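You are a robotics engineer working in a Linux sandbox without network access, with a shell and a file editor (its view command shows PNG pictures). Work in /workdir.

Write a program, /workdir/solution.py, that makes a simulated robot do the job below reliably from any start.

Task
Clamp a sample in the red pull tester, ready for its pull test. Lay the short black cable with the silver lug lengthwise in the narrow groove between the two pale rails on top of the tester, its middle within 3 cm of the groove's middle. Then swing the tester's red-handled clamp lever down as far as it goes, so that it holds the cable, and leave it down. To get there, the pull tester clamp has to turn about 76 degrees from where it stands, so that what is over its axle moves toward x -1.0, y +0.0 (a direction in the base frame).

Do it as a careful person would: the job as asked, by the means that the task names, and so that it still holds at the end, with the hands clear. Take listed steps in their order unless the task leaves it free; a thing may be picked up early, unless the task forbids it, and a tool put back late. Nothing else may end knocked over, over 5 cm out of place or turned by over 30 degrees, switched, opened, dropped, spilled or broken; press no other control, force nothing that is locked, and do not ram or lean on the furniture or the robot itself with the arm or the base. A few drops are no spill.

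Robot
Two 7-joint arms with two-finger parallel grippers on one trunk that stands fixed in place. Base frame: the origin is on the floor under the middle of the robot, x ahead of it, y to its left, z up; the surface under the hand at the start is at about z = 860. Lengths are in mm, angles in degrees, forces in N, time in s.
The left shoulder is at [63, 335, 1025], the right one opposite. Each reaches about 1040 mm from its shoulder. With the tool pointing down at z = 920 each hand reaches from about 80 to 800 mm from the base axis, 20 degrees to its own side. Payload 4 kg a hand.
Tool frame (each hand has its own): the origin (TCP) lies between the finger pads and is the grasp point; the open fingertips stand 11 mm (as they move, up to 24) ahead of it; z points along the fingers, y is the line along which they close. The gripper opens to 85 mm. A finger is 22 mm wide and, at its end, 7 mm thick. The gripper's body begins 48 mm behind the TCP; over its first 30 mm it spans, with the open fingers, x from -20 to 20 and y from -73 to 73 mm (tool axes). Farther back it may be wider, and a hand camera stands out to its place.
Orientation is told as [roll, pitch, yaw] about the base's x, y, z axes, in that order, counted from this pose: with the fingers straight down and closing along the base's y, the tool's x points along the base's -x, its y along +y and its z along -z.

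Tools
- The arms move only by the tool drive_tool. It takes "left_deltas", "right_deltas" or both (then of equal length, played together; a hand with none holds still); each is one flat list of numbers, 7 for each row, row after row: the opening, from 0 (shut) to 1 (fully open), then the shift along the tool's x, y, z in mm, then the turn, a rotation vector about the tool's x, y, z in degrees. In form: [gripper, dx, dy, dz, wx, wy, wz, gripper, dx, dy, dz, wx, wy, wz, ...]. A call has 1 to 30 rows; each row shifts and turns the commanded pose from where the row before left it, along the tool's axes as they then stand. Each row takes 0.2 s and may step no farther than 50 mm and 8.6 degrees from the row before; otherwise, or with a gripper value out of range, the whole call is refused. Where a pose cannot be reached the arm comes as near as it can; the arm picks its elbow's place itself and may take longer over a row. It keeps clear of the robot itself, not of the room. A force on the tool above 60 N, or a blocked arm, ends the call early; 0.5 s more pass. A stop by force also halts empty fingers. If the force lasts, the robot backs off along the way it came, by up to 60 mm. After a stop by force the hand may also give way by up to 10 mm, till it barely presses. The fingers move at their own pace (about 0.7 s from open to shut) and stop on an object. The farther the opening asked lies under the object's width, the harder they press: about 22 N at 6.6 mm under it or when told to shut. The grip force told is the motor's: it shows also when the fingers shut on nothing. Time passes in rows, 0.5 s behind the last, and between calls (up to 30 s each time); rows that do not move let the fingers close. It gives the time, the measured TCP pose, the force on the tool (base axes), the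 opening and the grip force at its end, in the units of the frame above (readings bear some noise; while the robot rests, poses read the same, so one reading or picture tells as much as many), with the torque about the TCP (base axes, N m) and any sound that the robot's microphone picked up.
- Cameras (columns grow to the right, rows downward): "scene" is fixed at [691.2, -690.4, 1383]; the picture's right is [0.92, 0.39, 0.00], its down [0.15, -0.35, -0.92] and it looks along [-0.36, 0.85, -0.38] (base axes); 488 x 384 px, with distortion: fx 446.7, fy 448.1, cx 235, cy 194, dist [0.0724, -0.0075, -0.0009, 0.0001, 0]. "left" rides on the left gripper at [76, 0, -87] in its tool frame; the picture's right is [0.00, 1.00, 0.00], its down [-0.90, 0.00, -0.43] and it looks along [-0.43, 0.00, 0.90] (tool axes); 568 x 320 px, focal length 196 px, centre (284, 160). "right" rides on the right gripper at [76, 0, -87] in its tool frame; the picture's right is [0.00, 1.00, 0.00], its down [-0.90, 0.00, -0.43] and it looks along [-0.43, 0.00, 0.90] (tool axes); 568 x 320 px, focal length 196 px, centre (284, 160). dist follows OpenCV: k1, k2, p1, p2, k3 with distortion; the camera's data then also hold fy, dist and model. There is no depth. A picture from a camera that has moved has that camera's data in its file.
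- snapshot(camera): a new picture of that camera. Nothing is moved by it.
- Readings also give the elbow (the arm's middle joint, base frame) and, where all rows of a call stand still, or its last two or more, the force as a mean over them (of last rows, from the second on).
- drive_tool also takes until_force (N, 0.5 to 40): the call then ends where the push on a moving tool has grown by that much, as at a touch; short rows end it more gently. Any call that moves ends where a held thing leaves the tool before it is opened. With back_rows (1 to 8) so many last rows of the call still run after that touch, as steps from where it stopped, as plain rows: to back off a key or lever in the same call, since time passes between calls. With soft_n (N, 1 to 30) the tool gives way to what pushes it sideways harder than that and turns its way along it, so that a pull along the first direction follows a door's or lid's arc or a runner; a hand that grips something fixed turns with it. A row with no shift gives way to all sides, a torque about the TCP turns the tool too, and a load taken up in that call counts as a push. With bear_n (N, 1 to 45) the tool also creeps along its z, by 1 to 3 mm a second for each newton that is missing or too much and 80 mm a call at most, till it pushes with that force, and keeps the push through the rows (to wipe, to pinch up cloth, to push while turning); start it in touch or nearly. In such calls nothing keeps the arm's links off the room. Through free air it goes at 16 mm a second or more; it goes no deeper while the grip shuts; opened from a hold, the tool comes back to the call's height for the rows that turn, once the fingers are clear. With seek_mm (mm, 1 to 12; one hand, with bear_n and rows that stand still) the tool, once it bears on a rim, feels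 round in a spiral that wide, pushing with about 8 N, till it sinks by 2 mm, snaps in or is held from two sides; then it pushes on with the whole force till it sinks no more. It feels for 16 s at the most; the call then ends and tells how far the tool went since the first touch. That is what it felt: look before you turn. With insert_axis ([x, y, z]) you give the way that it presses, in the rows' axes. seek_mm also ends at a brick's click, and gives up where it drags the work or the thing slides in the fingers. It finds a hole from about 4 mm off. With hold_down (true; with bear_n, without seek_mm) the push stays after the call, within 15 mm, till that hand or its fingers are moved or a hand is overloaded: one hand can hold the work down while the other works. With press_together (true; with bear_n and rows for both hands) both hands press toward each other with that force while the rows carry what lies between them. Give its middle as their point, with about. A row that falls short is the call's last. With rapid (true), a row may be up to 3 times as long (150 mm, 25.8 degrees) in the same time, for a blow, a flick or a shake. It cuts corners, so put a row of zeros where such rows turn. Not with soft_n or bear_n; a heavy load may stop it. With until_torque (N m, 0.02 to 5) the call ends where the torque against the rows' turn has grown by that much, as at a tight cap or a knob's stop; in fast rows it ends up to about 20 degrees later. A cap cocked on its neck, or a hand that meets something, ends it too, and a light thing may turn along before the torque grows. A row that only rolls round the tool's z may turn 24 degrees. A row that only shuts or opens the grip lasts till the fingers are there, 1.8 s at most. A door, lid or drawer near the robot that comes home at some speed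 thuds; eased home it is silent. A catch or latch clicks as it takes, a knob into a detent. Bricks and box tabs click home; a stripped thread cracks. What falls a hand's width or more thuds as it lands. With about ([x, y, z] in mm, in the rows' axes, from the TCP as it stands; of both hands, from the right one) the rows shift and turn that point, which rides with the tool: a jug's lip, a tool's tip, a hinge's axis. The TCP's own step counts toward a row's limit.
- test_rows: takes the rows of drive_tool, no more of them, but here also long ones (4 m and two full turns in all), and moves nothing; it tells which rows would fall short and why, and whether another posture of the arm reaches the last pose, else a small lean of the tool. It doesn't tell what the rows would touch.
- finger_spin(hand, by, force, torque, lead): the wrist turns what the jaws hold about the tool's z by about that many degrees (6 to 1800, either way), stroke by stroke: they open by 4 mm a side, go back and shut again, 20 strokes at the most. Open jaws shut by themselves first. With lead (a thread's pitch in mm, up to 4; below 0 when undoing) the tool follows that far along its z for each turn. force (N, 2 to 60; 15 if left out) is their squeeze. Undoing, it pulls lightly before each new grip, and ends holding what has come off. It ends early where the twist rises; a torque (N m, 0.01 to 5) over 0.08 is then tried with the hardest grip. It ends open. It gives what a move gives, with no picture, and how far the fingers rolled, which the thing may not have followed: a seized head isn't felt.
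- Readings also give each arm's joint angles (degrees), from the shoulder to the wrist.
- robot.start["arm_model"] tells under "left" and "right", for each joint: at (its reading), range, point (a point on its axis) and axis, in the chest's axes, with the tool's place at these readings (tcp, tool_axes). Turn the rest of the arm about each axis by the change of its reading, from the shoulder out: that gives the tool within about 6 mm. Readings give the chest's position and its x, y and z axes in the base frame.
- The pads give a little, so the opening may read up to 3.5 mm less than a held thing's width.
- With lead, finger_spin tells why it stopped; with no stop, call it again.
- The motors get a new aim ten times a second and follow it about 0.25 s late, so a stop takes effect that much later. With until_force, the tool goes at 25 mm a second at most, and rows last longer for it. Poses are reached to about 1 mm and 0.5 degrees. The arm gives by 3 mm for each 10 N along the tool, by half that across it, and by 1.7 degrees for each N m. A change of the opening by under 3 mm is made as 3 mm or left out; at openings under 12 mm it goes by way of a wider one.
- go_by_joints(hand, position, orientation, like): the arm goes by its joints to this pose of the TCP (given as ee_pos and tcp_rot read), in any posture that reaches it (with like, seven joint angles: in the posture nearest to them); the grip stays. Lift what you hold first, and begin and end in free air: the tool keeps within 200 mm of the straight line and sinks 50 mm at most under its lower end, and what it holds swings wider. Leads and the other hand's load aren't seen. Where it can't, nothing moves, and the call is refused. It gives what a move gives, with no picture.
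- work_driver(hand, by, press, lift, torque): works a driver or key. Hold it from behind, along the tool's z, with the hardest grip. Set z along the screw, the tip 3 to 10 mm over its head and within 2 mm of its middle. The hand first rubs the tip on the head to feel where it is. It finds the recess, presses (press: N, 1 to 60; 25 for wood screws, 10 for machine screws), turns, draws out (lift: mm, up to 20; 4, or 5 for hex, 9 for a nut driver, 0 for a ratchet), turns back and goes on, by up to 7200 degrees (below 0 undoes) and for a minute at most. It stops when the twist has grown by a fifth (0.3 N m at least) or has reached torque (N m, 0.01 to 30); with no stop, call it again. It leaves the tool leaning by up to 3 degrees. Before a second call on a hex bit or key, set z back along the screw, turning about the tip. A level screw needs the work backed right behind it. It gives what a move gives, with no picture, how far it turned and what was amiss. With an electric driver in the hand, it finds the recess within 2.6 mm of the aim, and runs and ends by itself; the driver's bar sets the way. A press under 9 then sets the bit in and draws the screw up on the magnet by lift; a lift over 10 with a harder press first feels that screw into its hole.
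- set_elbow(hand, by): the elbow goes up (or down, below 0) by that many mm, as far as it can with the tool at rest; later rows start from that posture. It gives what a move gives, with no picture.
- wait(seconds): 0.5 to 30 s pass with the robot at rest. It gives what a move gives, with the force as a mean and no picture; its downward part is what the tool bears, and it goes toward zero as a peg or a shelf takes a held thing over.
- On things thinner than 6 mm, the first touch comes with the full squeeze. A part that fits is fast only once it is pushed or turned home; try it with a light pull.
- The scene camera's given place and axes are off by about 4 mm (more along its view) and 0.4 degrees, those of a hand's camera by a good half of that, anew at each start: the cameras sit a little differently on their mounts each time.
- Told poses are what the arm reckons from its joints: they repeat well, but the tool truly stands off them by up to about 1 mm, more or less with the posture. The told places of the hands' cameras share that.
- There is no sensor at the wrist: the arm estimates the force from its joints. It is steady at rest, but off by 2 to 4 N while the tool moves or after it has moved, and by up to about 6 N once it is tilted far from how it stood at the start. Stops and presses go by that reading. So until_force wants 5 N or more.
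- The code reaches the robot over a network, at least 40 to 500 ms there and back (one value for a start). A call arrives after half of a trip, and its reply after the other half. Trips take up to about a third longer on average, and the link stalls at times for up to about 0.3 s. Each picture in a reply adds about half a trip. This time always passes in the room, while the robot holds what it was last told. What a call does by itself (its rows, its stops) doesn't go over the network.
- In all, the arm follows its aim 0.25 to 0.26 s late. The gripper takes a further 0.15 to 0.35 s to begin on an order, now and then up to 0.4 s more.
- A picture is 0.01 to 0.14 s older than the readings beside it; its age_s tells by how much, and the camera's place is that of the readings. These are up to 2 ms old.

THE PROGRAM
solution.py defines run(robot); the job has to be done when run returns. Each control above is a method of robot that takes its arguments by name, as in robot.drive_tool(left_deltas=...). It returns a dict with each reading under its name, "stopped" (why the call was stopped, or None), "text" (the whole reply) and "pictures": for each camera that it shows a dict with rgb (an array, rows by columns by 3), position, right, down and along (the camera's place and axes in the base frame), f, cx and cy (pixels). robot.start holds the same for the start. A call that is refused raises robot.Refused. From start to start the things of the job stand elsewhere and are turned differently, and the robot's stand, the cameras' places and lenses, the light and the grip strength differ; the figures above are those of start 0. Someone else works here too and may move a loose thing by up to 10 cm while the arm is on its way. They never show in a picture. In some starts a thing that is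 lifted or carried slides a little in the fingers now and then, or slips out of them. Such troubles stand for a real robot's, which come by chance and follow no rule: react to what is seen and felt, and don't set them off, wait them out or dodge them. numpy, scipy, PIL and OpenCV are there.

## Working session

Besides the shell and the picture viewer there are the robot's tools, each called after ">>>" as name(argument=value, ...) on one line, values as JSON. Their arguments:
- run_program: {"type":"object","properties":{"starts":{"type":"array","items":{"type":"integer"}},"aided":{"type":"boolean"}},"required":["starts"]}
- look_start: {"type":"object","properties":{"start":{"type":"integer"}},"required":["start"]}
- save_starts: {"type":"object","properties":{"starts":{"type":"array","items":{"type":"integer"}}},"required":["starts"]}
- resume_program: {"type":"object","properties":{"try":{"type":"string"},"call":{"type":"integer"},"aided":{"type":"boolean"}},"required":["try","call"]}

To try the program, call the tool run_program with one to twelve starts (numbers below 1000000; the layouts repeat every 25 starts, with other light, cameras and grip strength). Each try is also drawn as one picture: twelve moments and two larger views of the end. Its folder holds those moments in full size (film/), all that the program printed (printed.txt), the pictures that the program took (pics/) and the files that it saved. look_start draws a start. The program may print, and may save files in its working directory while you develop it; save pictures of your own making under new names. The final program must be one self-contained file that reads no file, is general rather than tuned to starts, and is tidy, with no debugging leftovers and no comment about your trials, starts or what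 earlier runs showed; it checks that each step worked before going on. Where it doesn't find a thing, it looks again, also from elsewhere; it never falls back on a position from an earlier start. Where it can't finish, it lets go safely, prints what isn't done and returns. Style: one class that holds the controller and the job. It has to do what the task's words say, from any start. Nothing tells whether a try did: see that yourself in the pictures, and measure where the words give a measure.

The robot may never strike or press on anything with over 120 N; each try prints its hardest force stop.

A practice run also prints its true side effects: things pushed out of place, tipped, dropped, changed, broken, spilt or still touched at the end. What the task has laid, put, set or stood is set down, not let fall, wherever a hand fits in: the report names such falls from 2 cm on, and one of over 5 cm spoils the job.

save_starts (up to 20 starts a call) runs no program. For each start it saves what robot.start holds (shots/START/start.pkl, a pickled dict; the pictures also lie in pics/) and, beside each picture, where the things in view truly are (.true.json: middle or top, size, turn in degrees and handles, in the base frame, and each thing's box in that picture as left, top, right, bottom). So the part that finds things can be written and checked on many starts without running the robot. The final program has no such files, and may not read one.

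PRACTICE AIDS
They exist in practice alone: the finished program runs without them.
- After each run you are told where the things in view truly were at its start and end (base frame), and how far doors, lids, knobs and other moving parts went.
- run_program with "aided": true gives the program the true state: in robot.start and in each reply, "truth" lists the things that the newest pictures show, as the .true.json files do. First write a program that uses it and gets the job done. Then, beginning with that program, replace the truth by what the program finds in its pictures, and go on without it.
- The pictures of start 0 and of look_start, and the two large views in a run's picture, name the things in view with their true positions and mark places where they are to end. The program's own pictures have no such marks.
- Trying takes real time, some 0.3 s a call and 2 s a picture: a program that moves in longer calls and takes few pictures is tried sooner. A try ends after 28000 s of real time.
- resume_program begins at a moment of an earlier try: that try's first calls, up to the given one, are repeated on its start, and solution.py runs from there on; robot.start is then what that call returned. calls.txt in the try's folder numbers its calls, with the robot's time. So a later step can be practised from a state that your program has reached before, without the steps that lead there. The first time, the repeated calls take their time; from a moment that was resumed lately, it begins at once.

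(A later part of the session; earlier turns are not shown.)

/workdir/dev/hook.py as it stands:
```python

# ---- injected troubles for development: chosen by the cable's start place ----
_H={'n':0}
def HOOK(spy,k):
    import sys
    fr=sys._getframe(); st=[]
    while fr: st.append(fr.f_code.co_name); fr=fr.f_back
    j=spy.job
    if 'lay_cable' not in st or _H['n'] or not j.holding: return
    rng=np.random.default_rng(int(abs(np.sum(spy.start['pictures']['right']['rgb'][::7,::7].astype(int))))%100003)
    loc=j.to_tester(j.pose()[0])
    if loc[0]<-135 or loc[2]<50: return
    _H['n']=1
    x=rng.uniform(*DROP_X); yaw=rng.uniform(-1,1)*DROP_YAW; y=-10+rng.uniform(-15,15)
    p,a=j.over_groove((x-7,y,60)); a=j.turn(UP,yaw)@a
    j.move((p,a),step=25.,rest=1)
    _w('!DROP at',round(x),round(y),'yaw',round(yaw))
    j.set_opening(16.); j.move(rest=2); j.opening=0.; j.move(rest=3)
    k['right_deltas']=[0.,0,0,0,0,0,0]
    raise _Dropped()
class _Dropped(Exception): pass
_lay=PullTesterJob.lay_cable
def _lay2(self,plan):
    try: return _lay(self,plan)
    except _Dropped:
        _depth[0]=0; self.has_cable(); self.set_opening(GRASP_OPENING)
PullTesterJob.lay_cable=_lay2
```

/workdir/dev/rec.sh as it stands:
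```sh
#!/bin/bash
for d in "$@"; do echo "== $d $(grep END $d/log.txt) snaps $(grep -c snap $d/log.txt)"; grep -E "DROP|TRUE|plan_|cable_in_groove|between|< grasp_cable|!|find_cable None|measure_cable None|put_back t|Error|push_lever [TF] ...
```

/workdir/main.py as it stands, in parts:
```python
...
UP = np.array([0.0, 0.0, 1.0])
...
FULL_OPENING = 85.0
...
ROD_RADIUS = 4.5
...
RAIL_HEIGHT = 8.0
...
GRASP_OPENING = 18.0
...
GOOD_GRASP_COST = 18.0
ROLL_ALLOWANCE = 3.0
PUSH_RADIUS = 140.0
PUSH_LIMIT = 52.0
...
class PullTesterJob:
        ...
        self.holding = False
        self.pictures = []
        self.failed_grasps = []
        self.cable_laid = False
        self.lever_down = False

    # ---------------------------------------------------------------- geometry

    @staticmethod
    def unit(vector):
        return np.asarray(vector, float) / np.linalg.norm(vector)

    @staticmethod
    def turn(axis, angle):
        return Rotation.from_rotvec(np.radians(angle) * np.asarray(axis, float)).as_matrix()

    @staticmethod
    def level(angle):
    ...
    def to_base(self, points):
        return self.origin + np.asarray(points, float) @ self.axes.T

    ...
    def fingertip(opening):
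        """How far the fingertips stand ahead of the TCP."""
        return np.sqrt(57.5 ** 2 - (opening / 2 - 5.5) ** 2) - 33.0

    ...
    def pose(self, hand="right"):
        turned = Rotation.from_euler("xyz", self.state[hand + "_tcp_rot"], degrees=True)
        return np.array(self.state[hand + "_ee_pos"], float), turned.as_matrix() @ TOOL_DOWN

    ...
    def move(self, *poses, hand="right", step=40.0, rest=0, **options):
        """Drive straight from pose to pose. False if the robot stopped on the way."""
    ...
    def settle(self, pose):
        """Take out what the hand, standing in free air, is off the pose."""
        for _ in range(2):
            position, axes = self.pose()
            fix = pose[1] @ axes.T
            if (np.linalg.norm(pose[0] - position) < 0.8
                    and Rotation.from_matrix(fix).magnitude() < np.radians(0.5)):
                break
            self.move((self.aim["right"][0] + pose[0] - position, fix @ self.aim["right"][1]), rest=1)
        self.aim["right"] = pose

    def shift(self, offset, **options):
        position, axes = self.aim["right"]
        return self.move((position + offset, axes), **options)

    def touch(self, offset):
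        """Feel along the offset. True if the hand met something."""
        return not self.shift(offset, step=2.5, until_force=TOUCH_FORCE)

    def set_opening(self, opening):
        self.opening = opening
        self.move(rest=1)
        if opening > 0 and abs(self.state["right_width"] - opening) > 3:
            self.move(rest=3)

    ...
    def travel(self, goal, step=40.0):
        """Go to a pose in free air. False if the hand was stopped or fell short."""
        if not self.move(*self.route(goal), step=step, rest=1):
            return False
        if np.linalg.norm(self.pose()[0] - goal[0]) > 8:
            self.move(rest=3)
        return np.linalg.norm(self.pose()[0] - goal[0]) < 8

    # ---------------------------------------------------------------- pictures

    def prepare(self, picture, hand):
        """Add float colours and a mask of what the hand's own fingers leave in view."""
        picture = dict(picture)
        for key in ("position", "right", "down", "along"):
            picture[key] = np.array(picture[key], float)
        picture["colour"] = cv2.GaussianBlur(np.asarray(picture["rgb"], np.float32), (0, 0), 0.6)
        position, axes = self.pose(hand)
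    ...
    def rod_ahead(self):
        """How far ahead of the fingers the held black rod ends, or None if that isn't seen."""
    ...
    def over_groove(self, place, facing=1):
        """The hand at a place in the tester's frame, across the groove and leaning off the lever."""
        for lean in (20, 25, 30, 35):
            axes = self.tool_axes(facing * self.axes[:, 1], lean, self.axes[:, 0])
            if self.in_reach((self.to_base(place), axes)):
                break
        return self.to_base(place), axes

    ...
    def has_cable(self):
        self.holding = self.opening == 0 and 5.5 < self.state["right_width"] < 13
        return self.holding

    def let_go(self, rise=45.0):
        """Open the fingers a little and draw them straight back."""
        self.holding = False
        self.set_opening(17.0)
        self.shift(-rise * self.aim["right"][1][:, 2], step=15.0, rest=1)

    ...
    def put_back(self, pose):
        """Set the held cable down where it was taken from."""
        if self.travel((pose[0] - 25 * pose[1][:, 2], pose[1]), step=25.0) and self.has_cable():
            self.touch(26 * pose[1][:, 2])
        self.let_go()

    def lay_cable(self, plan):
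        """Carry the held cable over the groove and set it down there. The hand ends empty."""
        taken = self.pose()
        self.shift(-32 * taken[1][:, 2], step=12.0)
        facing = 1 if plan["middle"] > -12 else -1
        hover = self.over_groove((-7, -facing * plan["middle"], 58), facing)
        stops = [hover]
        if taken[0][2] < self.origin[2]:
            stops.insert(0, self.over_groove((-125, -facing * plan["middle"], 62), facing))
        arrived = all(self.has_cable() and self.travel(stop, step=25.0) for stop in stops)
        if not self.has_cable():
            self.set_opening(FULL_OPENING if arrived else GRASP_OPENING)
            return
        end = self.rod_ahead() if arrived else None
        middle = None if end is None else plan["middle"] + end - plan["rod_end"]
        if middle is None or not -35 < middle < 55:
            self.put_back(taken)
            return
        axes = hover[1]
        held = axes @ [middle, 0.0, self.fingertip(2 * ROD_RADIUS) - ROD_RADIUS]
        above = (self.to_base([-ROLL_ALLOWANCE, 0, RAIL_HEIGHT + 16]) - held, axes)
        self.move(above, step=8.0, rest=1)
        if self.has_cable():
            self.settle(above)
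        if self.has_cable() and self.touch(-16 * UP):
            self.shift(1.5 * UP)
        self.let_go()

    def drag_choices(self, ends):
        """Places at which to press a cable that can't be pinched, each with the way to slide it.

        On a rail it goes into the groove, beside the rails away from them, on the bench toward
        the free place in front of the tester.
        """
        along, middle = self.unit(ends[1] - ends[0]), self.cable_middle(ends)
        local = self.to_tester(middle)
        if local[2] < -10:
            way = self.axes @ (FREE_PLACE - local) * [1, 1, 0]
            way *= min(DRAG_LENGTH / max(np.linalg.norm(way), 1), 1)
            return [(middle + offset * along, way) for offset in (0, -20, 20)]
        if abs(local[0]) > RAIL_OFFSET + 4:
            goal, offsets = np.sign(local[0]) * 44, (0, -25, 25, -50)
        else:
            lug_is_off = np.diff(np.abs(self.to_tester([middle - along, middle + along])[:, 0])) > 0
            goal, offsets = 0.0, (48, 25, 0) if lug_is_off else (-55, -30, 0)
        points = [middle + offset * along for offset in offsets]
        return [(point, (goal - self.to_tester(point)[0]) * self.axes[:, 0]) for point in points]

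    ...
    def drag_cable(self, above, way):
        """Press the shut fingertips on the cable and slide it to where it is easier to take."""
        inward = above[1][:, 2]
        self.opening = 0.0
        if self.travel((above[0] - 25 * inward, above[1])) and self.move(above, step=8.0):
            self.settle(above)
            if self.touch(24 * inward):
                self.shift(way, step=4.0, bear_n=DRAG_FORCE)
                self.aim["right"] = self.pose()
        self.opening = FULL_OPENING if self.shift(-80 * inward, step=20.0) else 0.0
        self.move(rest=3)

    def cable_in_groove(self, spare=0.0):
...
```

```bash
cd /workdir && python3 - <<'EOF'
s=open('main.py').read()
old=s[s.index('        if np.linalg.norm(self.pose()[0] - goal[0]) > 8:\n            self.move(rest=3)'):s.index('    # ---------------------------------------------------------------- pictures')]
new='''        if self.distance_to(goal) > 3:
            self.move(rest=3)
        if 3 < self.distance_to(goal) < 20:
            self.settle(goal)
        return self.distance_to(goal) < 8

'''
s=s.replace(old,new)
s=s.replace('''    @staticmethod
    def between(start''','''    def distance_to(self, pose):
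        return np.linalg.norm(self.pose()[0] - pose[0])

    @staticmethod
    def between(start''')
s=s.replace('''            if (np.linalg.norm(pose[0] - position) < 0.8
                    and Rotation.from_matrix(fix).magnitude() < np.radians(0.5)):
''','''            if self.distance_to(pose) < 0.8 and Rotation.from_matrix(fix).magnitude() < 0.009:
''')
old=s[s.index('    def lay_cable(self, plan):'):s.index('    def drag_choices')]
new='''    def lay_cable(self, plan):
        """Carry the held cable over the groove and set it down there. The hand ends empty."""
        taken = self.pose()
        self.shift(-32 * taken[1][:, 2], step=12.0)
        facing = 1 if taken[1][:, 0] @ self.axes[:, 1] > -0.3 else -1
        if abs(plan["middle"]) > 12:
            facing = np.sign(plan["middle"])
        y = np.clip(-facing * plan["middle"], *LAYING_SPAN)
        stops = [self.over_groove((-7, y, 58), facing)]
        if taken[0][2] < self.origin[2]:
            stops.insert(0, self.over_groove((-125, y, 62), facing))
        arrived = all(self.has_cable() and self.travel(stop, step=25.0) for stop in stops)
        if not self.has_cable():
            self.set_opening(GRASP_OPENING)
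            return
        end = self.rod_ahead() if arrived else None
        wanted = np.inf if end is None else -facing * (plan["middle"] + end - plan["rod_end"])
        y = np.clip(wanted, *LAYING_SPAN)
        if abs(y - wanted) > 16:
            self.put_back(taken)
            return
        axes = stops[-1][1]
        held = (self.fingertip(2 * ROD_RADIUS) - ROD_RADIUS) * axes[:, 2]
        above = (self.to_base([-ROLL_ALLOWANCE, y, RAIL_HEIGHT + 16]) - held, axes)
        self.move(above, step=8.0, rest=1)
        if self.has_cable():
            self.settle(above)
        if self.has_cable() and self.touch(-16 * UP):
            self.shift(1.5 * UP)
        self.let_go()

'''
s=s.replace(old,new)
s=s.replace('ROLL_ALLOWANCE = 3.0\n','LAYING_SPAN = (-45.0, 5.0)\nROLL_ALLOWANCE = 3.0\n')
old='''        self.opening = FULL_OPENING if self.shift(-80 * inward, step=20.0) else 0.0
        self.move(rest=3)
'''
new='''        if self.shift(-80 * inward, step=20.0, rest=2):
            self.aim["right"] = self.pose()
            self.set_opening(FULL_OPENING)
'''
assert old in s
s=s.replace(old,new)
open('main.py','w').write(s)
EOF
(cat main.py dev/tail.py dev/hook.py; echo "DROP_X=(-45,25); DROP_YAW=12") > solution.py; python3 -c "import ast;ast.parse(open('solution.py').read())"
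```

```text
(no output)
```

>>> run_program(starts=[66,72,74], aided=true)

```text
start 66: the program ran to its end; ended at 123 s after 79 calls; force stops 0; side effects: none; picture: runs/016_start66/film.png
truly, at the start (base frame, mm): crimped cable tail middle [433.0, -171.0, 865.0], turned 90.0 degrees; pull tester groove top [650.0, -60.0, 940.0], turned -90.0 degrees; pull tester clamp middle [684.0, -10.0, 1037.0], turned to 80.0 degrees (shut 0.0, open 80.0); bag of cable ties middle [481.0, 99.0, 866.0]; pull tester zero button middle [574.0, -110.0, 912.0], slid to -0.0 (shut 0.0, open 4.0); pull tester wheel middle [658.0, -256.0, 990.0], turned to 0.0 degrees (shut 0.0, open 360.0); stripped cable tail middle [465.0, -380.0, 868.0], turned -90.0 degrees; hot air dial middle [540.0, 325.0, 891.0], turned to -0.0 degrees (shut 0.0, open 120.0); stripped cable tail middle [490.0, -380.0, 868.0], turned -90.0 degrees; stripped tail tray middle [490.0, -380.0, 872.0], turned -180.0 degrees; length of yellow wire middle [448.0, 352.0, 862.0]; sleeved cable tail middle [429.0, 366.0, 865.0], turned -94.0 degrees; stripped cable tail middle [515.0, -380.0, 868.0], turned -90.0 degrees
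truly, at the end (base frame, mm): crimped cable tail middle [650.0, -62.0, 945.0], turned 89.0 degrees; pull tester groove top [650.0, -60.0, 940.0], turned -90.0 degrees; pull tester clamp middle [617.0, -10.0, 957.0], turned to -0.0 degrees (shut 0.0, open 80.0); pull tester zero button middle [574.0, -110.0, 912.0], slid to -0.0 (shut 0.0, open 4.0); pull tester wheel middle [658.0, -256.0, 990.0], turned to 0.0 degrees (shut 0.0, open 360.0); bag of cable ties middle [481.0, 99.0, 866.0]; stripped cable tail middle [490.0, -380.0, 868.0], turned -90.0 degrees; stripped cable tail middle [465.0, -380.0, 868.0], turned -90.0 degrees; stripped cable tail middle [515.0, -380.0, 868.0], turned -90.0 degrees; sleeved cable tail middle [429.0, 366.0, 865.0], turned -94.0 degrees; stripped tail tray middle [490.0, -380.0, 872.0], turned -180.0 degrees; wiring bench first drawer middle [531.0, -50.0, 735.0], slid to 0.0 (shut 0.0, open 360.0); length of yellow wire middle [448.0, 352.0, 862.0]
truly, parts that move: pull tester clamp turns from 0 (shut) to 80 (open) degrees: 80 at the start, -0 to 80 on the way, -0 at the end; pull tester zero button slides from 0 (shut) to 4 (open) mm: -0 at the start, -0 to -0 on the way, -0 at the end; pull tester wheel turns from 0 (shut) to 360 (open) degrees: 0 at the start, 0 to 0 on the way, 0 at the end; hot air dial turns from 0 (shut) to 120 (open) degrees: -0 at the start, -0 to -0 on the way, -0 at the end; wiring bench first drawer slides from 0 (shut) to 360 (open) mm: 0 at the start, 0 to 0 on the way, 0 at the end
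Done: the cable lies in the groove and the clamp lever is down.

start 72: the program ran to its end; ended at 142 s after 92 calls; force stops 0; side effects: none; picture: runs/016_start72/film.png
truly, at the start (base frame, mm): crimped cable tail middle [376.0, -16.0, 865.0], turned 90.0 degrees; pull tester groove top [650.0, -10.0, 940.0], turned -90.0 degrees; pull tester clamp middle [684.0, 40.0, 1037.0], turned to 80.0 degrees (shut 0.0, open 80.0); bag of cable ties middle [481.0, 149.0, 866.0]; pull tester zero button middle [574.0, -60.0, 912.0], slid to -0.0 (shut 0.0, open 4.0); pull tester wheel middle [658.0, -206.0, 990.0], turned to 0.0 degrees (shut 0.0, open 360.0); stripped cable tail middle [465.0, -330.0, 868.0], turned -90.0 degrees; stripped cable tail middle [490.0, -330.0, 868.0], turned -90.0 degrees; stripped tail tray middle [490.0, -330.0, 872.0], turned -180.0 degrees; stripped cable tail middle [515.0, -330.0, 868.0], turned -90.0 degrees; length of yellow wire middle [448.0, 402.0, 862.0]; hot air dial middle [540.0, 375.0, 891.0], turned to 0.0 degrees (shut 0.0, open 120.0); sleeved cable tail middle [429.0, 416.0, 865.0], turned -94.0 degrees
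truly, at the end (base frame, mm): crimped cable tail middle [651.0, -7.0, 946.0], turned 90.0 degrees; pull tester groove top [650.0, -10.0, 940.0], turned -90.0 degrees; pull tester clamp middle [617.0, 40.0, 961.0], turned to 3.0 degrees (shut 0.0, open 80.0); pull tester zero button middle [574.0, -60.0, 912.0], slid to -0.0 (shut 0.0, open 4.0); pull tester wheel middle [658.0, -206.0, 990.0], turned to 0.0 degrees (shut 0.0, open 360.0); bag of cable ties middle [481.0, 149.0, 866.0]; sleeved cable tail middle [429.0, 416.0, 865.0], turned -94.0 degrees; stripped cable tail middle [490.0, -330.0, 868.0], turned -90.0 degrees; stripped cable tail middle [465.0, -330.0, 868.0], turned -90.0 degrees; stripped cable tail middle [515.0, -330.0, 868.0], turned -90.0 degrees; length of yellow wire middle [448.0, 402.0, 862.0]; stripped tail tray middle [490.0, -330.0, 872.0], turned -180.0 degrees; wiring bench first drawer middle [531.0, 0.0, 735.0], slid to 0.0 (shut 0.0, open 360.0); hot air dial middle [540.0, 375.0, 891.0], turned to 0.0 degrees (shut 0.0, open 120.0)
truly, parts that move: pull tester clamp turns from 0 (shut) to 80 (open) degrees: 80 at the start, 3 to 80 on the way, 3 at the end; pull tester zero button slides from 0 (shut) to 4 (open) mm: -0 at the start, -0 to -0 on the way, -0 at the end; pull tester wheel turns from 0 (shut) to 360 (open) degrees: 0 at the start, 0 to 0 on the way, 0 at the end; hot air dial turns from 0 (shut) to 120 (open) degrees: 0 at the start, 0 to 0 on the way, 0 at the end; wiring bench first drawer slides from 0 (shut) to 360 (open) mm: 0 at the start, 0 to 0 on the way, 0 at the end
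Done: the cable lies in the groove and the clamp lever is down.

start 74: the program ran to its end; ended at 309 s after 139 calls; force stops 0; side effects: none; picture: runs/016_start74/film.png
truly, at the start (base frame, mm): crimped cable tail middle [332.0, 134.0, 865.0], turned 90.0 degrees; pull tester groove top [600.0, 40.0, 940.0], turned -90.0 degrees; pull tester clamp middle [634.0, 90.0, 1037.0], turned to 80.0 degrees (shut 0.0, open 80.0); pull tester wheel middle [608.0, -156.0, 990.0], turned to 0.0 degrees (shut 0.0, open 360.0); bag of cable ties middle [431.0, 199.0, 866.0]; pull tester zero button middle [524.0, -10.0, 912.0], slid to -0.0 (shut 0.0, open 4.0); stripped cable tail middle [415.0, -280.0, 868.0], turned -90.0 degrees; stripped cable tail middle [440.0, -280.0, 868.0], turned -90.0 degrees; stripped tail tray middle [440.0, -280.0, 872.0], turned -180.0 degrees; stripped cable tail middle [465.0, -280.0, 868.0], turned -90.0 degrees; hot air dial middle [490.0, 425.0, 891.0], turned to 0.0 degrees (shut 0.0, open 120.0); length of yellow wire middle [398.0, 452.0, 862.0]; sleeved cable tail middle [379.0, 466.0, 865.0], turned -94.0 degrees
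truly, at the end (base frame, mm): crimped cable tail middle [627.0, 59.0, 946.0], turned 94.0 degrees; pull tester groove top [600.0, 40.0, 940.0], turned -90.0 degrees; pull tester clamp middle [634.0, 90.0, 1037.0], turned to 80.0 degrees (shut 0.0, open 80.0); pull tester zero button middle [524.0, -10.0, 912.0], slid to -0.0 (shut 0.0, open 4.0); pull tester wheel middle [608.0, -156.0, 990.0], turned to 0.0 degrees (shut 0.0, open 360.0); bag of cable ties middle [431.0, 199.0, 866.0]; sleeved cable tail middle [379.0, 466.0, 865.0], turned -94.0 degrees; length of yellow wire middle [398.0, 452.0, 862.0]; hot air dial middle [490.0, 425.0, 891.0], turned to 0.0 degrees (shut 0.0, open 120.0); stripped cable tail middle [440.0, -280.0, 868.0], turned -90.0 degrees; stripped cable tail middle [415.0, -280.0, 868.0], turned -90.0 degrees; stripped cable tail middle [465.0, -280.0, 868.0], turned -90.0 degrees; stripped tail tray middle [440.0, -280.0, 872.0], turned -180.0 degrees; wiring bench first drawer middle [481.0, 50.0, 735.0], slid to 0.0 (shut 0.0, open 360.0)
truly, parts that move: pull tester clamp turns from 0 (shut) to 80 (open) degrees: 80 at the start, 80 to 80 on the way, 80 at the end; pull tester wheel turns from 0 (shut) to 360 (open) degrees: 0 at the start, 0 to 0 on the way, 0 at the end; pull tester zero button slides from 0 (shut) to 4 (open) mm: -0 at the start, -0 to -0 on the way, -0 at the end; hot air dial turns from 0 (shut) to 120 (open) degrees: 0 at the start, 0 to 0 on the way, 0 at the end; wiring bench first drawer slides from 0 (shut) to 360 (open) mm: 0 at the start, 0 to 0 on the way, 0 at the end
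Not done: the cable is not seen lying in the groove.
Not done: the clamp lever is not seen all the way down.
```

```bash
cd /workdir && W=1500 dev/rec.sh runs/016_*; sed -n '/> push_lever/,$p' runs/016_start72/log.txt | sed -E 's/ +/ /g' | cut -c1-150 | tail -16
```

```text
== runs/016_start66  END True True snaps 16
 s1 [433.0, -171.0, 865.0] 90.0 0 80.0 | plan_grasp {cost:1.50, lean:0 | grasp_cable True  | !DROP at 21 -3 yaw -7 | s7 [687.0, -54.0, 945.0] 95.0 0 80.0 | cig False  | plan_grasp {cost:29.50, lean:-6 | between_rails False  | cig False  | plan_drag None  | grasp_cable True  | s12 [649.0, -59.0, 978.0] 90.0 19 80.0 | s13 [650.0, -62.0, 945.0] 89.0 0 80.0 | cig True  | push_lever True  | s15 [650.0, -62.0, 945.0] 89.0 0 -0.0 | cig True  |

== runs/016_start72  END True True snaps 20
 s1 [376.0, -16.0, 865.0] 90.0 0 80.0 | plan_grasp {cost:1.50, lean:0 | grasp_cable True  | !DROP at 20 -2 yaw -3 | s7 [677.0, -5.0, 947.0] 93.0 90 80.0 | cig False  | plan_grasp None  | between_rails False  | cig False  | plan_drag (([671.7 -54.8 987.4], []), [12.9 0. 0. ])  | s11 [688.0, -4.0, 947.0] 97.0 90 80.0 | cig False  | plan_grasp {cost:34.50, lean:-11 | between_rails False  | cig False  | grasp_cable True  | s16 [648.0, -9.0, 981.0] 91.0 69 80.0 | s17 [651.0, -7.0, 946.0] 90.0 116 80.0 | cig True  | push_lever True  | s19 [651.0, -7.0, 946.0] 90.0 117 3.0 | cig True  |

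== runs/016_start74  END False False snaps 48
 s1 [332.0, 134.0, 865.0] 90.0 0 80.0 | plan_grasp {cost:1.50, lean:0 | grasp_cable True  | !DROP at 22 5 yaw -11 | s7 [627.0, 59.0, 946.0] 94.0 116 80.0 | cig False  | plan_grasp {cost:44.82, lean:-18 | between_rails False  | cig False  | plan_drag (([631.1 1.9 988. ], []), [11.7 -0.1 0. ])  | !TXT right hand out of reach, approached as far as the arm can: row 27 (row 27: joint 4, 6 at its end (1 is at the shoulder); short by 3.0 mm and 4.0 degrees) | !TXT right hand out of reach, approached as far as the arm can: row 1 (row 1: joint 4, 6 at its end (1 is at the shoulder); short by 2.0 mm and 5.0 degrees) | !TXT right hand out of reach, approached as far as the arm can: row 1 (row 1: joint 4, 6 at its end (1 is at the shoulder); short by 17.0 mm and 0.0 degrees) | cig False  | plan_grasp {cost:44.82, lean:-18 | between_rails False  | cig False  | grasp_cable False  | cig False  | plan_grasp {cost:44.82, lean:-18 | between_rails False  | cig False  | plan_drag (([631.2 2. 988. ], []), [11.6 -0.1 0. ])  | !TXT right hand out of reach, approached as far as the arm can: row 27 (row 27: joint 4, 6 at its end (1 is at the shoulder); short by 2.0 mm and 7.0 degrees) | !TXT right hand out of reach, approached as far as the arm can: row 1 (row 1: joint 4, 6 at its end (1 is at the shoulder); short by 2.0 mm and 6.0 degrees) | !TXT right hand out of reach, approached as far as the arm can: row 1 (row 1: joint 4, 6 at its end (1 is at the shoulder); short by 18.0 mm and 0.0 degrees) | 

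 p [-51.2 48.1 149.5] [15.1, 0.5, 14.4]
 p [-61.7 48.1 139.5] [12.2, -2.4, 18.3]
 p [-71.1 48.1 128.2] [8.0, -4.3, 20.0]
 p [-80. 48.2 115. ] [3.8, -8.2, 22.1]
 p [-86. 49.8 101.6] [1.6, -8.0, 22.1]
 p [-91.7 49.9 86.8] [-3.2, -8.9, 22.6]
 p [-95.6 50. 71.9] [-4.7, -8.6, 22.3]
 p [-97.6 50.2 59.6] [-6.6, -9.0, 23.2]
 p [-97.9 50.2 58.7] [-10.6, -10.9, 28.5]
 p [-97.8 50.1 57.9] [-13.7, -12.4, 33.4]
 < push_lever True 
 snap 19 call 89 [522.2, 26.0, 1140.4] [0.0, -25.0, 0.1] J7 127.5 TRUE [651.0, -7.0, 946.0] 90.0 117 3.0
 < find_lever (3.50, 0.00) 
 snap 20 call 91 [627.1, -14.2, 1040.8] [20.0, 0.0, -89.9] J7 55.4 TRUE [651.0, -7.0, 946.0] 90.0 117 3.0
 < cable_in_groove True 
 END True True
```

```bash
cd /workdir && python3 - <<'EOF'
s=open('main.py').read()
old='''        if 3 < self.distance_to(goal) < 20:
'''
new='''        if 3 < self.distance_to(goal) < 20 and "out of reach" not in self.state["text"]:
'''
assert old in s
s=s.replace(old,new)
open('main.py','w').write(s)
EOF
cp main.py dev/main_v6.py; cat main.py dev/tail.py > solution.py; cat dev/one.py
```

```text
import sys,re,numpy as np
for d in sys.argv[1:]:
    L=open(d+'/log.txt').read()
    g=lambda p: re.findall(p,L)
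    F=[np.linalg.norm(eval(x)) for x in g(r'\n +p \[[^\]]*\] (\[[^\]]*\])')]
    plans=g(r'plan_grasp (?:\{cost:[\d.]+, pose:\([^)]*\), lean:(-?\d+), middle:(-?\d+), rod_end:([\d.]+)|None)')
    held=g(r'TRUE \[[^\]]*?(\d+)\.0\] [-\d.]+ (\d+) [-\d.]+\n +< rod_ahead (\S+)')
    print(d[5:],'snaps',len(g('snap ')),'plans',['/'.join(p) for p in plans],'held',['/'.join(h) for h in held],'G',''.join(x[0] for x in g(r'< grasp_cable (\w+)')),'L',''.join(x[0] for x in g(r'< lay_cable (\w+)')),'in',''.join(x[0] for x in g(r'< cable_in_groove (\w+)')),'lev',g(r'find_lever \(?([-\d.]+|None)'),'F %.0f/%.0f'%(np.median(F),max(F)) if F else '', 'mNone',len(g('measure_cable None')),'drag',len(g('> drag_cable')),'STOP',[x[:45] for x in g(r'!STOP \d+ [^:]*: ([^\n]*)')],g(r'!TXT ([^\n]{0,50})'),g(r'travel False'),*g(r'END (.*)'))
```

>>> run_program(starts=[100,101,102,103,104,105,106,107])

```text
start 100: the program ran to its end; ended at 87 s after 59 calls; force stops 0; side effects: none; picture: runs/017_start100/film.png
truly, at the start (base frame, mm): crimped cable tail middle [399.0, -90.0, 865.0], turned 90.0 degrees; pull tester groove top [600.0, -10.0, 940.0], turned -90.0 degrees; pull tester clamp middle [634.0, 40.0, 1037.0], turned to 80.0 degrees (shut 0.0, open 80.0); bag of cable ties middle [431.0, 149.0, 866.0]; pull tester wheel middle [608.0, -206.0, 990.0], turned to 0.0 degrees (shut 0.0, open 360.0); pull tester zero button middle [524.0, -60.0, 912.0], slid to -0.0 (shut 0.0, open 4.0); stripped cable tail middle [415.0, -330.0, 868.0], turned -90.0 degrees; hot air dial middle [490.0, 375.0, 891.0], turned to 0.0 degrees (shut 0.0, open 120.0); stripped cable tail middle [440.0, -330.0, 868.0], turned -90.0 degrees; stripped tail tray middle [440.0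, -330.0, 872.0], turned -180.0 degrees; stripped cable tail middle [465.0, -330.0, 868.0], turned -90.0 degrees; length of yellow wire middle [398.0, 402.0, 862.0]; sleeved cable tail middle [379.0, 416.0, 865.0], turned -94.0 degrees
truly, at the end (base frame, mm): crimped cable tail middle [601.0, -11.0, 945.0], turned 90.0 degrees; pull tester groove top [600.0, -10.0, 940.0], turned -90.0 degrees; pull tester clamp middle [567.0, 40.0, 957.0], turned to -0.0 degrees (shut 0.0, open 80.0); pull tester zero button middle [524.0, -60.0, 912.0], slid to -0.0 (shut 0.0, open 4.0); pull tester wheel middle [608.0, -206.0, 990.0], turned to 0.0 degrees (shut 0.0, open 360.0); bag of cable ties middle [431.0, 149.0, 866.0]; sleeved cable tail middle [379.0, 416.0, 865.0], turned -94.0 degrees; length of yellow wire middle [398.0, 402.0, 862.0]; stripped cable tail middle [440.0, -330.0, 868.0], turned -90.0 degrees; stripped cable tail middle [415.0, -330.0, 868.0], turned -90.0 degrees; stripped cable tail middle [465.0, -330.0, 868.0], turned -90.0 degrees; hot air dial middle [490.0, 375.0, 891.0], turned to 0.0 degrees (shut 0.0, open 120.0); stripped tail tray middle [440.0, -330.0, 872.0], turned -180.0 degrees; wiring bench first drawer middle [481.0, 0.0, 735.0], slid to 0.0 (shut 0.0, open 360.0)
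truly, parts that move: pull tester clamp turns from 0 (shut) to 80 (open) degrees: 80 at the start, -0 to 80 on the way, -0 at the end; pull tester wheel turns from 0 (shut) to 360 (open) degrees: 0 at the start, 0 to 0 on the way, 0 at the end; pull tester zero button slides from 0 (shut) to 4 (open) mm: -0 at the start, -0 to -0 on the way, -0 at the end; hot air dial turns from 0 (shut) to 120 (open) degrees: 0 at the start, 0 to 0 on the way, 0 at the end; wiring bench first drawer slides from 0 (shut) to 360 (open) mm: 0 at the start, 0 to 0 on the way, 0 at the end
Done: the cable lies in the groove and the clamp lever is down.

start 101: the program ran to its end; ended at 82 s after 56 calls; force stops 0; side effects: none; picture: runs/017_start101/film.png
truly, at the start (base frame, mm): crimped cable tail middle [408.0, -225.0, 865.0], turned 90.0 degrees; pull tester groove top [650.0, -60.0, 940.0], turned -90.0 degrees; pull tester clamp middle [684.0, -10.0, 1037.0], turned to 80.0 degrees (shut 0.0, open 80.0); bag of cable ties middle [481.0, 99.0, 866.0]; pull tester zero button middle [574.0, -110.0, 912.0], slid to -0.0 (shut 0.0, open 4.0); pull tester wheel middle [658.0, -256.0, 990.0], turned to 0.0 degrees (shut 0.0, open 360.0); stripped cable tail middle [465.0, -380.0, 868.0], turned -90.0 degrees; hot air dial middle [540.0, 325.0, 891.0], turned to -0.0 degrees (shut 0.0, open 120.0); stripped cable tail middle [490.0, -380.0, 868.0], turned -90.0 degrees; length of yellow wire middle [448.0, 352.0, 862.0]; stripped tail tray middle [490.0, -380.0, 872.0], turned -180.0 degrees; sleeved cable tail middle [429.0, 366.0, 865.0], turned -94.0 degrees; stripped cable tail middle [515.0, -380.0, 868.0], turned -90.0 degrees
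truly, at the end (base frame, mm): crimped cable tail middle [650.0, -65.0, 945.0], turned 89.0 degrees; pull tester groove top [650.0, -60.0, 940.0], turned -90.0 degrees; pull tester clamp middle [617.0, -10.0, 957.0], turned to -0.0 degrees (shut 0.0, open 80.0); pull tester zero button middle [574.0, -110.0, 912.0], slid to -0.0 (shut 0.0, open 4.0); pull tester wheel middle [658.0, -256.0, 990.0], turned to 0.0 degrees (shut 0.0, open 360.0); bag of cable ties middle [481.0, 99.0, 866.0]; stripped cable tail middle [490.0, -380.0, 868.0], turned -90.0 degrees; stripped cable tail middle [465.0, -380.0, 868.0], turned -90.0 degrees; stripped cable tail middle [515.0, -380.0, 868.0], turned -90.0 degrees; stripped tail tray middle [490.0, -380.0, 872.0], turned -180.0 degrees; sleeved cable tail middle [429.0, 366.0, 865.0], turned -94.0 degrees; wiring bench first drawer middle [531.0, -50.0, 735.0], slid to 0.0 (shut 0.0, open 360.0); length of yellow wire middle [448.0, 352.0, 862.0]
truly, parts that move: pull tester clamp turns from 0 (shut) to 80 (open) degrees: 80 at the start, -0 to 80 on the way, -0 at the end; pull tester zero button slides from 0 (shut) to 4 (open) mm: -0 at the start, -0 to -0 on the way, -0 at the end; pull tester wheel turns from 0 (shut) to 360 (open) degrees: 0 at the start, 0 to 0 on the way, 0 at the end; hot air dial turns from 0 (shut) to 120 (open) degrees: -0 at the start, -0 to -0 on the way, -0 at the end; wiring bench first drawer slides from 0 (shut) to 360 (open) mm: 0 at the start, 0 to 0 on the way, 0 at the end
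Done: the cable lies in the groove and the clamp lever is down.

start 102: the program ran to its end; ended at 80 s after 58 calls; force stops 0; side effects: none; picture: runs/017_start102/film.png
truly, at the start (base frame, mm): crimped cable tail middle [419.0, -43.0, 865.0], turned 90.0 degrees; pull tester groove top [650.0, -10.0, 940.0], turned -90.0 degrees; pull tester clamp middle [684.0, 40.0, 1037.0], turned to 80.0 degrees (shut 0.0, open 80.0); bag of cable ties middle [481.0, 149.0, 866.0]; pull tester zero button middle [574.0, -60.0, 912.0], slid to -0.0 (shut 0.0, open 4.0); pull tester wheel middle [658.0, -206.0, 990.0], turned to 0.0 degrees (shut 0.0, open 360.0); stripped cable tail middle [465.0, -330.0, 868.0], turned -90.0 degrees; stripped cable tail middle [490.0, -330.0, 868.0], turned -90.0 degrees; stripped tail tray middle [490.0, -330.0, 872.0], turned -180.0 degrees; stripped cable tail middle [515.0, -330.0, 868.0], turned -90.0 degrees; hot air dial middle [540.0, 375.0, 891.0], turned to 0.0 degrees (shut 0.0, open 120.0); length of yellow wire middle [448.0, 402.0, 862.0]; sleeved cable tail middle [429.0, 416.0, 865.0], turned -94.0 degrees
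truly, at the end (base frame, mm): crimped cable tail middle [652.0, -8.0, 945.0], turned 90.0 degrees; pull tester groove top [650.0, -10.0, 940.0], turned -90.0 degrees; pull tester clamp middle [617.0, 40.0, 957.0], turned to -0.0 degrees (shut 0.0, open 80.0); pull tester zero button middle [574.0, -60.0, 912.0], slid to -0.0 (shut 0.0, open 4.0); pull tester wheel middle [658.0, -206.0, 990.0], turned to 0.0 degrees (shut 0.0, open 360.0); bag of cable ties middle [481.0, 149.0, 866.0]; sleeved cable tail middle [429.0, 416.0, 865.0], turned -94.0 degrees; stripped cable tail middle [490.0, -330.0, 868.0], turned -90.0 degrees; stripped cable tail middle [465.0, -330.0, 868.0], turned -90.0 degrees; stripped cable tail middle [515.0, -330.0, 868.0], turned -90.0 degrees; stripped tail tray middle [490.0, -330.0, 872.0], turned -180.0 degrees; length of yellow wire middle [448.0, 402.0, 862.0]; wiring bench first drawer middle [531.0, 0.0, 735.0], slid to 0.0 (shut 0.0, open 360.0); hot air dial middle [540.0, 375.0, 891.0], turned to 0.0 degrees (shut 0.0, open 120.0)
truly, parts that move: pull tester clamp turns from 0 (shut) to 80 (open) degrees: 80 at the start, -0 to 80 on the way, -0 at the end; pull tester zero button slides from 0 (shut) to 4 (open) mm: -0 at the start, -0 to -0 on the way, -0 at the end; pull tester wheel turns from 0 (shut) to 360 (open) degrees: 0 at the start, 0 to 0 on the way, 0 at the end; hot air dial turns from 0 (shut) to 120 (open) degrees: 0 at the start, 0 to 0 on the way, 0 at the end; wiring bench first drawer slides from 0 (shut) to 360 (open) mm: 0 at the start, 0 to 0 on the way, 0 at the end
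Done: the cable lies in the groove and the clamp lever is down.

start 103: the program ran to its end; ended at 74 s after 49 calls; force stops 0; side effects: none; picture: runs/017_start103/film.png
truly, at the start (base frame, mm): crimped cable tail middle [302.0, -305.0, 865.0], turned 90.0 degrees; pull tester groove top [600.0, -60.0, 940.0], turned -90.0 degrees; pull tester clamp middle [634.0, -10.0, 1037.0], turned to 80.0 degrees (shut 0.0, open 80.0); bag of cable ties middle [431.0, 99.0, 866.0]; pull tester zero button middle [524.0, -110.0, 912.0], slid to -0.0 (shut 0.0, open 4.0); pull tester wheel middle [608.0, -256.0, 990.0], turned to 0.0 degrees (shut 0.0, open 360.0); hot air dial middle [490.0, 325.0, 891.0], turned to 0.0 degrees (shut 0.0, open 120.0); length of yellow wire middle [398.0, 352.0, 862.0]; stripped cable tail middle [415.0, -380.0, 868.0], turned -90.0 degrees; sleeved cable tail middle [379.0, 366.0, 865.0], turned -94.0 degrees; stripped cable tail middle [440.0, -380.0, 868.0], turned -90.0 degrees; stripped tail tray middle [440.0, -380.0, 872.0], turned -180.0 degrees; stripped cable tail middle [465.0, -380.0, 868.0], turned -90.0 degrees
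truly, at the end (base frame, mm): crimped cable tail middle [603.0, -60.0, 945.0], turned 90.0 degrees; pull tester groove top [600.0, -60.0, 940.0], turned -90.0 degrees; pull tester clamp middle [634.0, -10.0, 1037.0], turned to 80.0 degrees (shut 0.0, open 80.0); pull tester zero button middle [524.0, -110.0, 912.0], slid to -0.0 (shut 0.0, open 4.0); pull tester wheel middle [608.0, -256.0, 990.0], turned to 0.0 degrees (shut 0.0, open 360.0); bag of cable ties middle [431.0, 99.0, 866.0]; sleeved cable tail middle [379.0, 366.0, 865.0], turned -94.0 degrees; wiring bench first drawer middle [481.0, -50.0, 735.0], slid to 0.0 (shut 0.0, open 360.0); length of yellow wire middle [398.0, 352.0, 862.0]; drill feed lever middle [536.0, 827.0, 1300.0], turned to -0.0 degrees (shut 0.0, open 80.0); hot air dial middle [490.0, 325.0, 891.0], turned to 0.0 degrees (shut 0.0, open 120.0); stripped cable tail middle [465.0, -380.0, 868.0], turned -90.0 degrees; stripped cable tail middle [440.0, -380.0, 868.0], turned -90.0 degrees
truly, parts that move: pull tester clamp turns from 0 (shut) to 80 (open) degrees: 80 at the start, 80 to 80 on the way, 80 at the end; pull tester zero button slides from 0 (shut) to 4 (open) mm: -0 at the start, -0 to -0 on the way, -0 at the end; pull tester wheel turns from 0 (shut) to 360 (open) degrees: 0 at the start, 0 to 0 on the way, 0 at the end; hot air dial turns from 0 (shut) to 120 (open) degrees: 0 at the start, 0 to 0 on the way, 0 at the end; drill feed lever turns from 0 (shut) to 80 (open) degrees: -0 at the start, -0 to -0 on the way, -0 at the end; wiring bench first drawer slides from 0 (shut) to 360 (open) mm: 0 at the start, 0 to 0 on the way, 0 at the end
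Not done: the clamp lever is not seen all the way down.

start 104: the program ran to its end; ended at 106 s after 59 calls; force stops 0; side effects: none; picture: runs/017_start104/film.png
truly, at the start (base frame, mm): crimped cable tail middle [340.0, -121.0, 865.0], turned 90.0 degrees; pull tester groove top [650.0, -10.0, 940.0], turned -90.0 degrees; pull tester clamp middle [684.0, 40.0, 1037.0], turned to 80.0 degrees (shut 0.0, open 80.0); bag of cable ties middle [481.0, 149.0, 866.0]; pull tester zero button middle [574.0, -60.0, 912.0], slid to -0.0 (shut 0.0, open 4.0); pull tester wheel middle [658.0, -206.0, 990.0], turned to 0.0 degrees (shut 0.0, open 360.0); stripped cable tail middle [465.0, -330.0, 868.0], turned -90.0 degrees; stripped cable tail middle [490.0, -330.0, 868.0], turned -90.0 degrees; stripped tail tray middle [490.0, -330.0, 872.0], turned -180.0 degrees; stripped cable tail middle [515.0, -330.0, 868.0], turned -90.0 degrees; hot air dial middle [540.0, 375.0, 891.0], turned to 0.0 degrees (shut 0.0, open 120.0); length of yellow wire middle [448.0, 402.0, 862.0]; sleeved cable tail middle [429.0, 416.0, 865.0], turned -94.0 degrees
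truly, at the end (base frame, mm): crimped cable tail middle [652.0, -8.0, 945.0], turned 90.0 degrees; pull tester groove top [650.0, -10.0, 940.0], turned -90.0 degrees; pull tester clamp middle [617.0, 40.0, 957.0], turned to -0.0 degrees (shut 0.0, open 80.0); pull tester zero button middle [574.0, -60.0, 912.0], slid to -0.0 (shut 0.0, open 4.0); pull tester wheel middle [658.0, -206.0, 990.0], turned to 0.0 degrees (shut 0.0, open 360.0); bag of cable ties middle [481.0, 149.0, 866.0]; sleeved cable tail middle [429.0, 416.0, 865.0], turned -94.0 degrees; stripped cable tail middle [490.0, -330.0, 868.0], turned -90.0 degrees; stripped cable tail middle [465.0, -330.0, 868.0], turned -90.0 degrees; stripped cable tail middle [515.0, -330.0, 868.0], turned -90.0 degrees; length of yellow wire middle [448.0, 402.0, 862.0]; stripped tail tray middle [490.0, -330.0, 872.0], turned -180.0 degrees; wiring bench first drawer middle [531.0, 0.0, 735.0], slid to 0.0 (shut 0.0, open 360.0); hot air dial middle [540.0, 375.0, 891.0], turned to 0.0 degrees (shut 0.0, open 120.0)
truly, parts that move: pull tester clamp turns from 0 (shut) to 80 (open) degrees: 80 at the start, -0 to 80 on the way, -0 at the end; pull tester zero button slides from 0 (shut) to 4 (open) mm: -0 at the start, -0 to -0 on the way, -0 at the end; pull tester wheel turns from 0 (shut) to 360 (open) degrees: 0 at the start, 0 to 0 on the way, 0 at the end; hot air dial turns from 0 (shut) to 120 (open) degrees: 0 at the start, 0 to 0 on the way, 0 at the end; wiring bench first drawer slides from 0 (shut) to 360 (open) mm: 0 at the start, 0 to 0 on the way, 0 at the end
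Done: the cable lies in the groove and the clamp lever is down.

start 105: the program ran to its end; ended at 75 s after 53 calls; force stops 0; side effects: none; picture: runs/017_start105/film.png
truly, at the start (base frame, mm): crimped cable tail middle [416.0, 63.0, 865.0], turned 90.0 degrees; pull tester groove top [650.0, -10.0, 940.0], turned -90.0 degrees; pull tester clamp middle [684.0, 40.0, 1037.0], turned to 80.0 degrees (shut 0.0, open 80.0); pull tester zero button middle [574.0, -60.0, 912.0], slid to -0.0 (shut 0.0, open 4.0); bag of cable ties middle [481.0, 149.0, 866.0]; pull tester wheel middle [658.0, -206.0, 990.0], turned to 0.0 degrees (shut 0.0, open 360.0); stripped cable tail middle [465.0, -330.0, 868.0], turned -90.0 degrees; length of yellow wire middle [448.0, 402.0, 862.0]; hot air dial middle [540.0, 375.0, 891.0], turned to 0.0 degrees (shut 0.0, open 120.0); sleeved cable tail middle [429.0, 416.0, 865.0], turned -94.0 degrees; stripped cable tail middle [490.0, -330.0, 868.0], turned -90.0 degrees; stripped tail tray middle [490.0, -330.0, 872.0], turned -180.0 degrees; stripped cable tail middle [515.0, -330.0, 868.0], turned -90.0 degrees
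truly, at the end (base frame, mm): crimped cable tail middle [654.0, -10.0, 945.0], turned 91.0 degrees; pull tester groove top [650.0, -10.0, 940.0], turned -90.0 degrees; pull tester clamp middle [617.0, 40.0, 957.0], turned to -0.0 degrees (shut 0.0, open 80.0); pull tester zero button middle [574.0, -60.0, 912.0], slid to -0.0 (shut 0.0, open 4.0); pull tester wheel middle [658.0, -206.0, 990.0], turned to 0.0 degrees (shut 0.0, open 360.0); bag of cable ties middle [481.0, 149.0, 866.0]; sleeved cable tail middle [429.0, 416.0, 865.0], turned -94.0 degrees; stripped cable tail middle [490.0, -330.0, 868.0], turned -90.0 degrees; stripped cable tail middle [465.0, -330.0, 868.0], turned -90.0 degrees; stripped cable tail middle [515.0, -330.0, 868.0], turned -90.0 degrees; stripped tail tray middle [490.0, -330.0, 872.0], turned -180.0 degrees; length of yellow wire middle [448.0, 402.0, 862.0]; wiring bench first drawer middle [531.0, 0.0, 735.0], slid to 0.0 (shut 0.0, open 360.0); hot air dial middle [540.0, 375.0, 891.0], turned to 0.0 degrees (shut 0.0, open 120.0)
truly, parts that move: pull tester clamp turns from 0 (shut) to 80 (open) degrees: 80 at the start, -0 to 80 on the way, -0 at the end; pull tester zero button slides from 0 (shut) to 4 (open) mm: -0 at the start, -0 to -0 on the way, -0 at the end; pull tester wheel turns from 0 (shut) to 360 (open) degrees: 0 at the start, 0 to 0 on the way, 0 at the end; hot air dial turns from 0 (shut) to 120 (open) degrees: 0 at the start, 0 to 0 on the way, 0 at the end; wiring bench first drawer slides from 0 (shut) to 360 (open) mm: 0 at the start, 0 to 0 on the way, 0 at the end
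Done: the cable lies in the groove and the clamp lever is down.

start 106: the program ran to its end; ended at 85 s after 55 calls; force stops 0; side effects: none; picture: runs/017_start106/film.png
truly, at the start (base frame, mm): crimped cable tail middle [464.0, -95.0, 865.0], turned 90.0 degrees; pull tester groove top [650.0, -60.0, 940.0], turned -90.0 degrees; pull tester clamp middle [684.0, -10.0, 1037.0], turned to 80.0 degrees (shut 0.0, open 80.0); bag of cable ties middle [481.0, 99.0, 866.0]; pull tester zero button middle [574.0, -110.0, 912.0], slid to -0.0 (shut 0.0, open 4.0); pull tester wheel middle [658.0, -256.0, 990.0], turned to 0.0 degrees (shut 0.0, open 360.0); hot air dial middle [540.0, 325.0, 891.0], turned to 0.0 degrees (shut 0.0, open 120.0); stripped cable tail middle [465.0, -380.0, 868.0], turned -90.0 degrees; length of yellow wire middle [448.0, 352.0, 862.0]; sleeved cable tail middle [429.0, 366.0, 865.0], turned -94.0 degrees; stripped cable tail middle [490.0, -380.0, 868.0], turned -90.0 degrees; stripped tail tray middle [490.0, -380.0, 872.0], turned -180.0 degrees; stripped cable tail middle [515.0, -380.0, 868.0], turned -90.0 degrees
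truly, at the end (base frame, mm): crimped cable tail middle [648.0, -60.0, 945.0], turned 89.0 degrees; pull tester groove top [650.0, -60.0, 940.0], turned -90.0 degrees; pull tester clamp middle [617.0, -10.0, 957.0], turned to -0.0 degrees (shut 0.0, open 80.0); pull tester zero button middle [574.0, -110.0, 912.0], slid to -0.0 (shut 0.0, open 4.0); pull tester wheel middle [658.0, -256.0, 990.0], turned to 0.0 degrees (shut 0.0, open 360.0); bag of cable ties middle [481.0, 99.0, 866.0]; stripped cable tail middle [490.0, -380.0, 868.0], turned -90.0 degrees; stripped cable tail middle [465.0, -380.0, 868.0], turned -90.0 degrees; stripped cable tail middle [515.0, -380.0, 868.0], turned -90.0 degrees; sleeved cable tail middle [429.0, 366.0, 865.0], turned -94.0 degrees; stripped tail tray middle [490.0, -380.0, 872.0], turned -180.0 degrees; wiring bench first drawer middle [531.0, -50.0, 735.0], slid to 0.0 (shut 0.0, open 360.0); length of yellow wire middle [448.0, 352.0, 862.0]
truly, parts that move: pull tester clamp turns from 0 (shut) to 80 (open) degrees: 80 at the start, -0 to 80 on the way, -0 at the end; pull tester zero button slides from 0 (shut) to 4 (open) mm: -0 at the start, -0 to -0 on the way, -0 at the end; pull tester wheel turns from 0 (shut) to 360 (open) degrees: 0 at the start, 0 to 0 on the way, 0 at the end; hot air dial turns from 0 (shut) to 120 (open) degrees: 0 at the start, 0 to 0 on the way, 0 at the end; wiring bench first drawer slides from 0 (shut) to 360 (open) mm: 0 at the start, 0 to 0 on the way, 0 at the end
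Done: the cable lies in the groove and the clamp lever is down.

start 107: the program ran to its end; ended at 84 s after 56 calls; force stops 0; side effects: none; picture: runs/017_start107/film.png
truly, at the start (base frame, mm): crimped cable tail middle [421.0, -52.0, 865.0], turned 90.0 degrees; pull tester groove top [650.0, 40.0, 940.0], turned -90.0 degrees; pull tester clamp middle [684.0, 90.0, 1037.0], turned to 80.0 degrees (shut 0.0, open 80.0); pull tester zero button middle [574.0, -10.0, 912.0], slid to -0.0 (shut 0.0, open 4.0); pull tester wheel middle [658.0, -156.0, 990.0], turned to 0.0 degrees (shut 0.0, open 360.0); bag of cable ties middle [481.0, 199.0, 866.0]; stripped cable tail middle [465.0, -280.0, 868.0], turned -90.0 degrees; stripped cable tail middle [490.0, -280.0, 868.0], turned -90.0 degrees; stripped tail tray middle [490.0, -280.0, 872.0], turned -180.0 degrees; stripped cable tail middle [515.0, -280.0, 868.0], turned -90.0 degrees; hot air dial middle [540.0, 425.0, 891.0], turned to 0.0 degrees (shut 0.0, open 120.0); length of yellow wire middle [448.0, 452.0, 862.0]; sleeved cable tail middle [429.0, 466.0, 865.0], turned -94.0 degrees
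truly, at the end (base frame, mm): crimped cable tail middle [653.0, 38.0, 945.0], turned 91.0 degrees; pull tester groove top [650.0, 40.0, 940.0], turned -90.0 degrees; pull tester clamp middle [617.0, 90.0, 957.0], turned to -0.0 degrees (shut 0.0, open 80.0); pull tester zero button middle [574.0, -10.0, 912.0], slid to -0.0 (shut 0.0, open 4.0); pull tester wheel middle [658.0, -156.0, 990.0], turned to 0.0 degrees (shut 0.0, open 360.0); bag of cable ties middle [481.0, 199.0, 866.0]; sleeved cable tail middle [429.0, 466.0, 865.0], turned -94.0 degrees; length of yellow wire middle [448.0, 452.0, 862.0]; stripped cable tail middle [490.0, -280.0, 868.0], turned -90.0 degrees; stripped cable tail middle [465.0, -280.0, 868.0], turned -90.0 degrees; stripped cable tail middle [515.0, -280.0, 868.0], turned -90.0 degrees; stripped tail tray middle [490.0, -280.0, 872.0], turned -180.0 degrees; wiring bench first drawer middle [531.0, 50.0, 735.0], slid to 0.0 (shut 0.0, open 360.0)
truly, parts that move: pull tester clamp turns from 0 (shut) to 80 (open) degrees: 80 at the start, -0 to 80 on the way, -0 at the end; pull tester zero button slides from 0 (shut) to 4 (open) mm: -0 at the start, -0 to -0 on the way, -0 at the end; pull tester wheel turns from 0 (shut) to 360 (open) degrees: 0 at the start, 0 to 0 on the way, 0 at the end; hot air dial turns from 0 (shut) to 120 (open) degrees: 0 at the start, 0 to 0 on the way, 0 at the end; wiring bench first drawer slides from 0 (shut) to 360 (open) mm: 0 at the start, 0 to 0 on the way, 0 at the end
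Done: the cable lies in the groove and the clamp lever is down.
```

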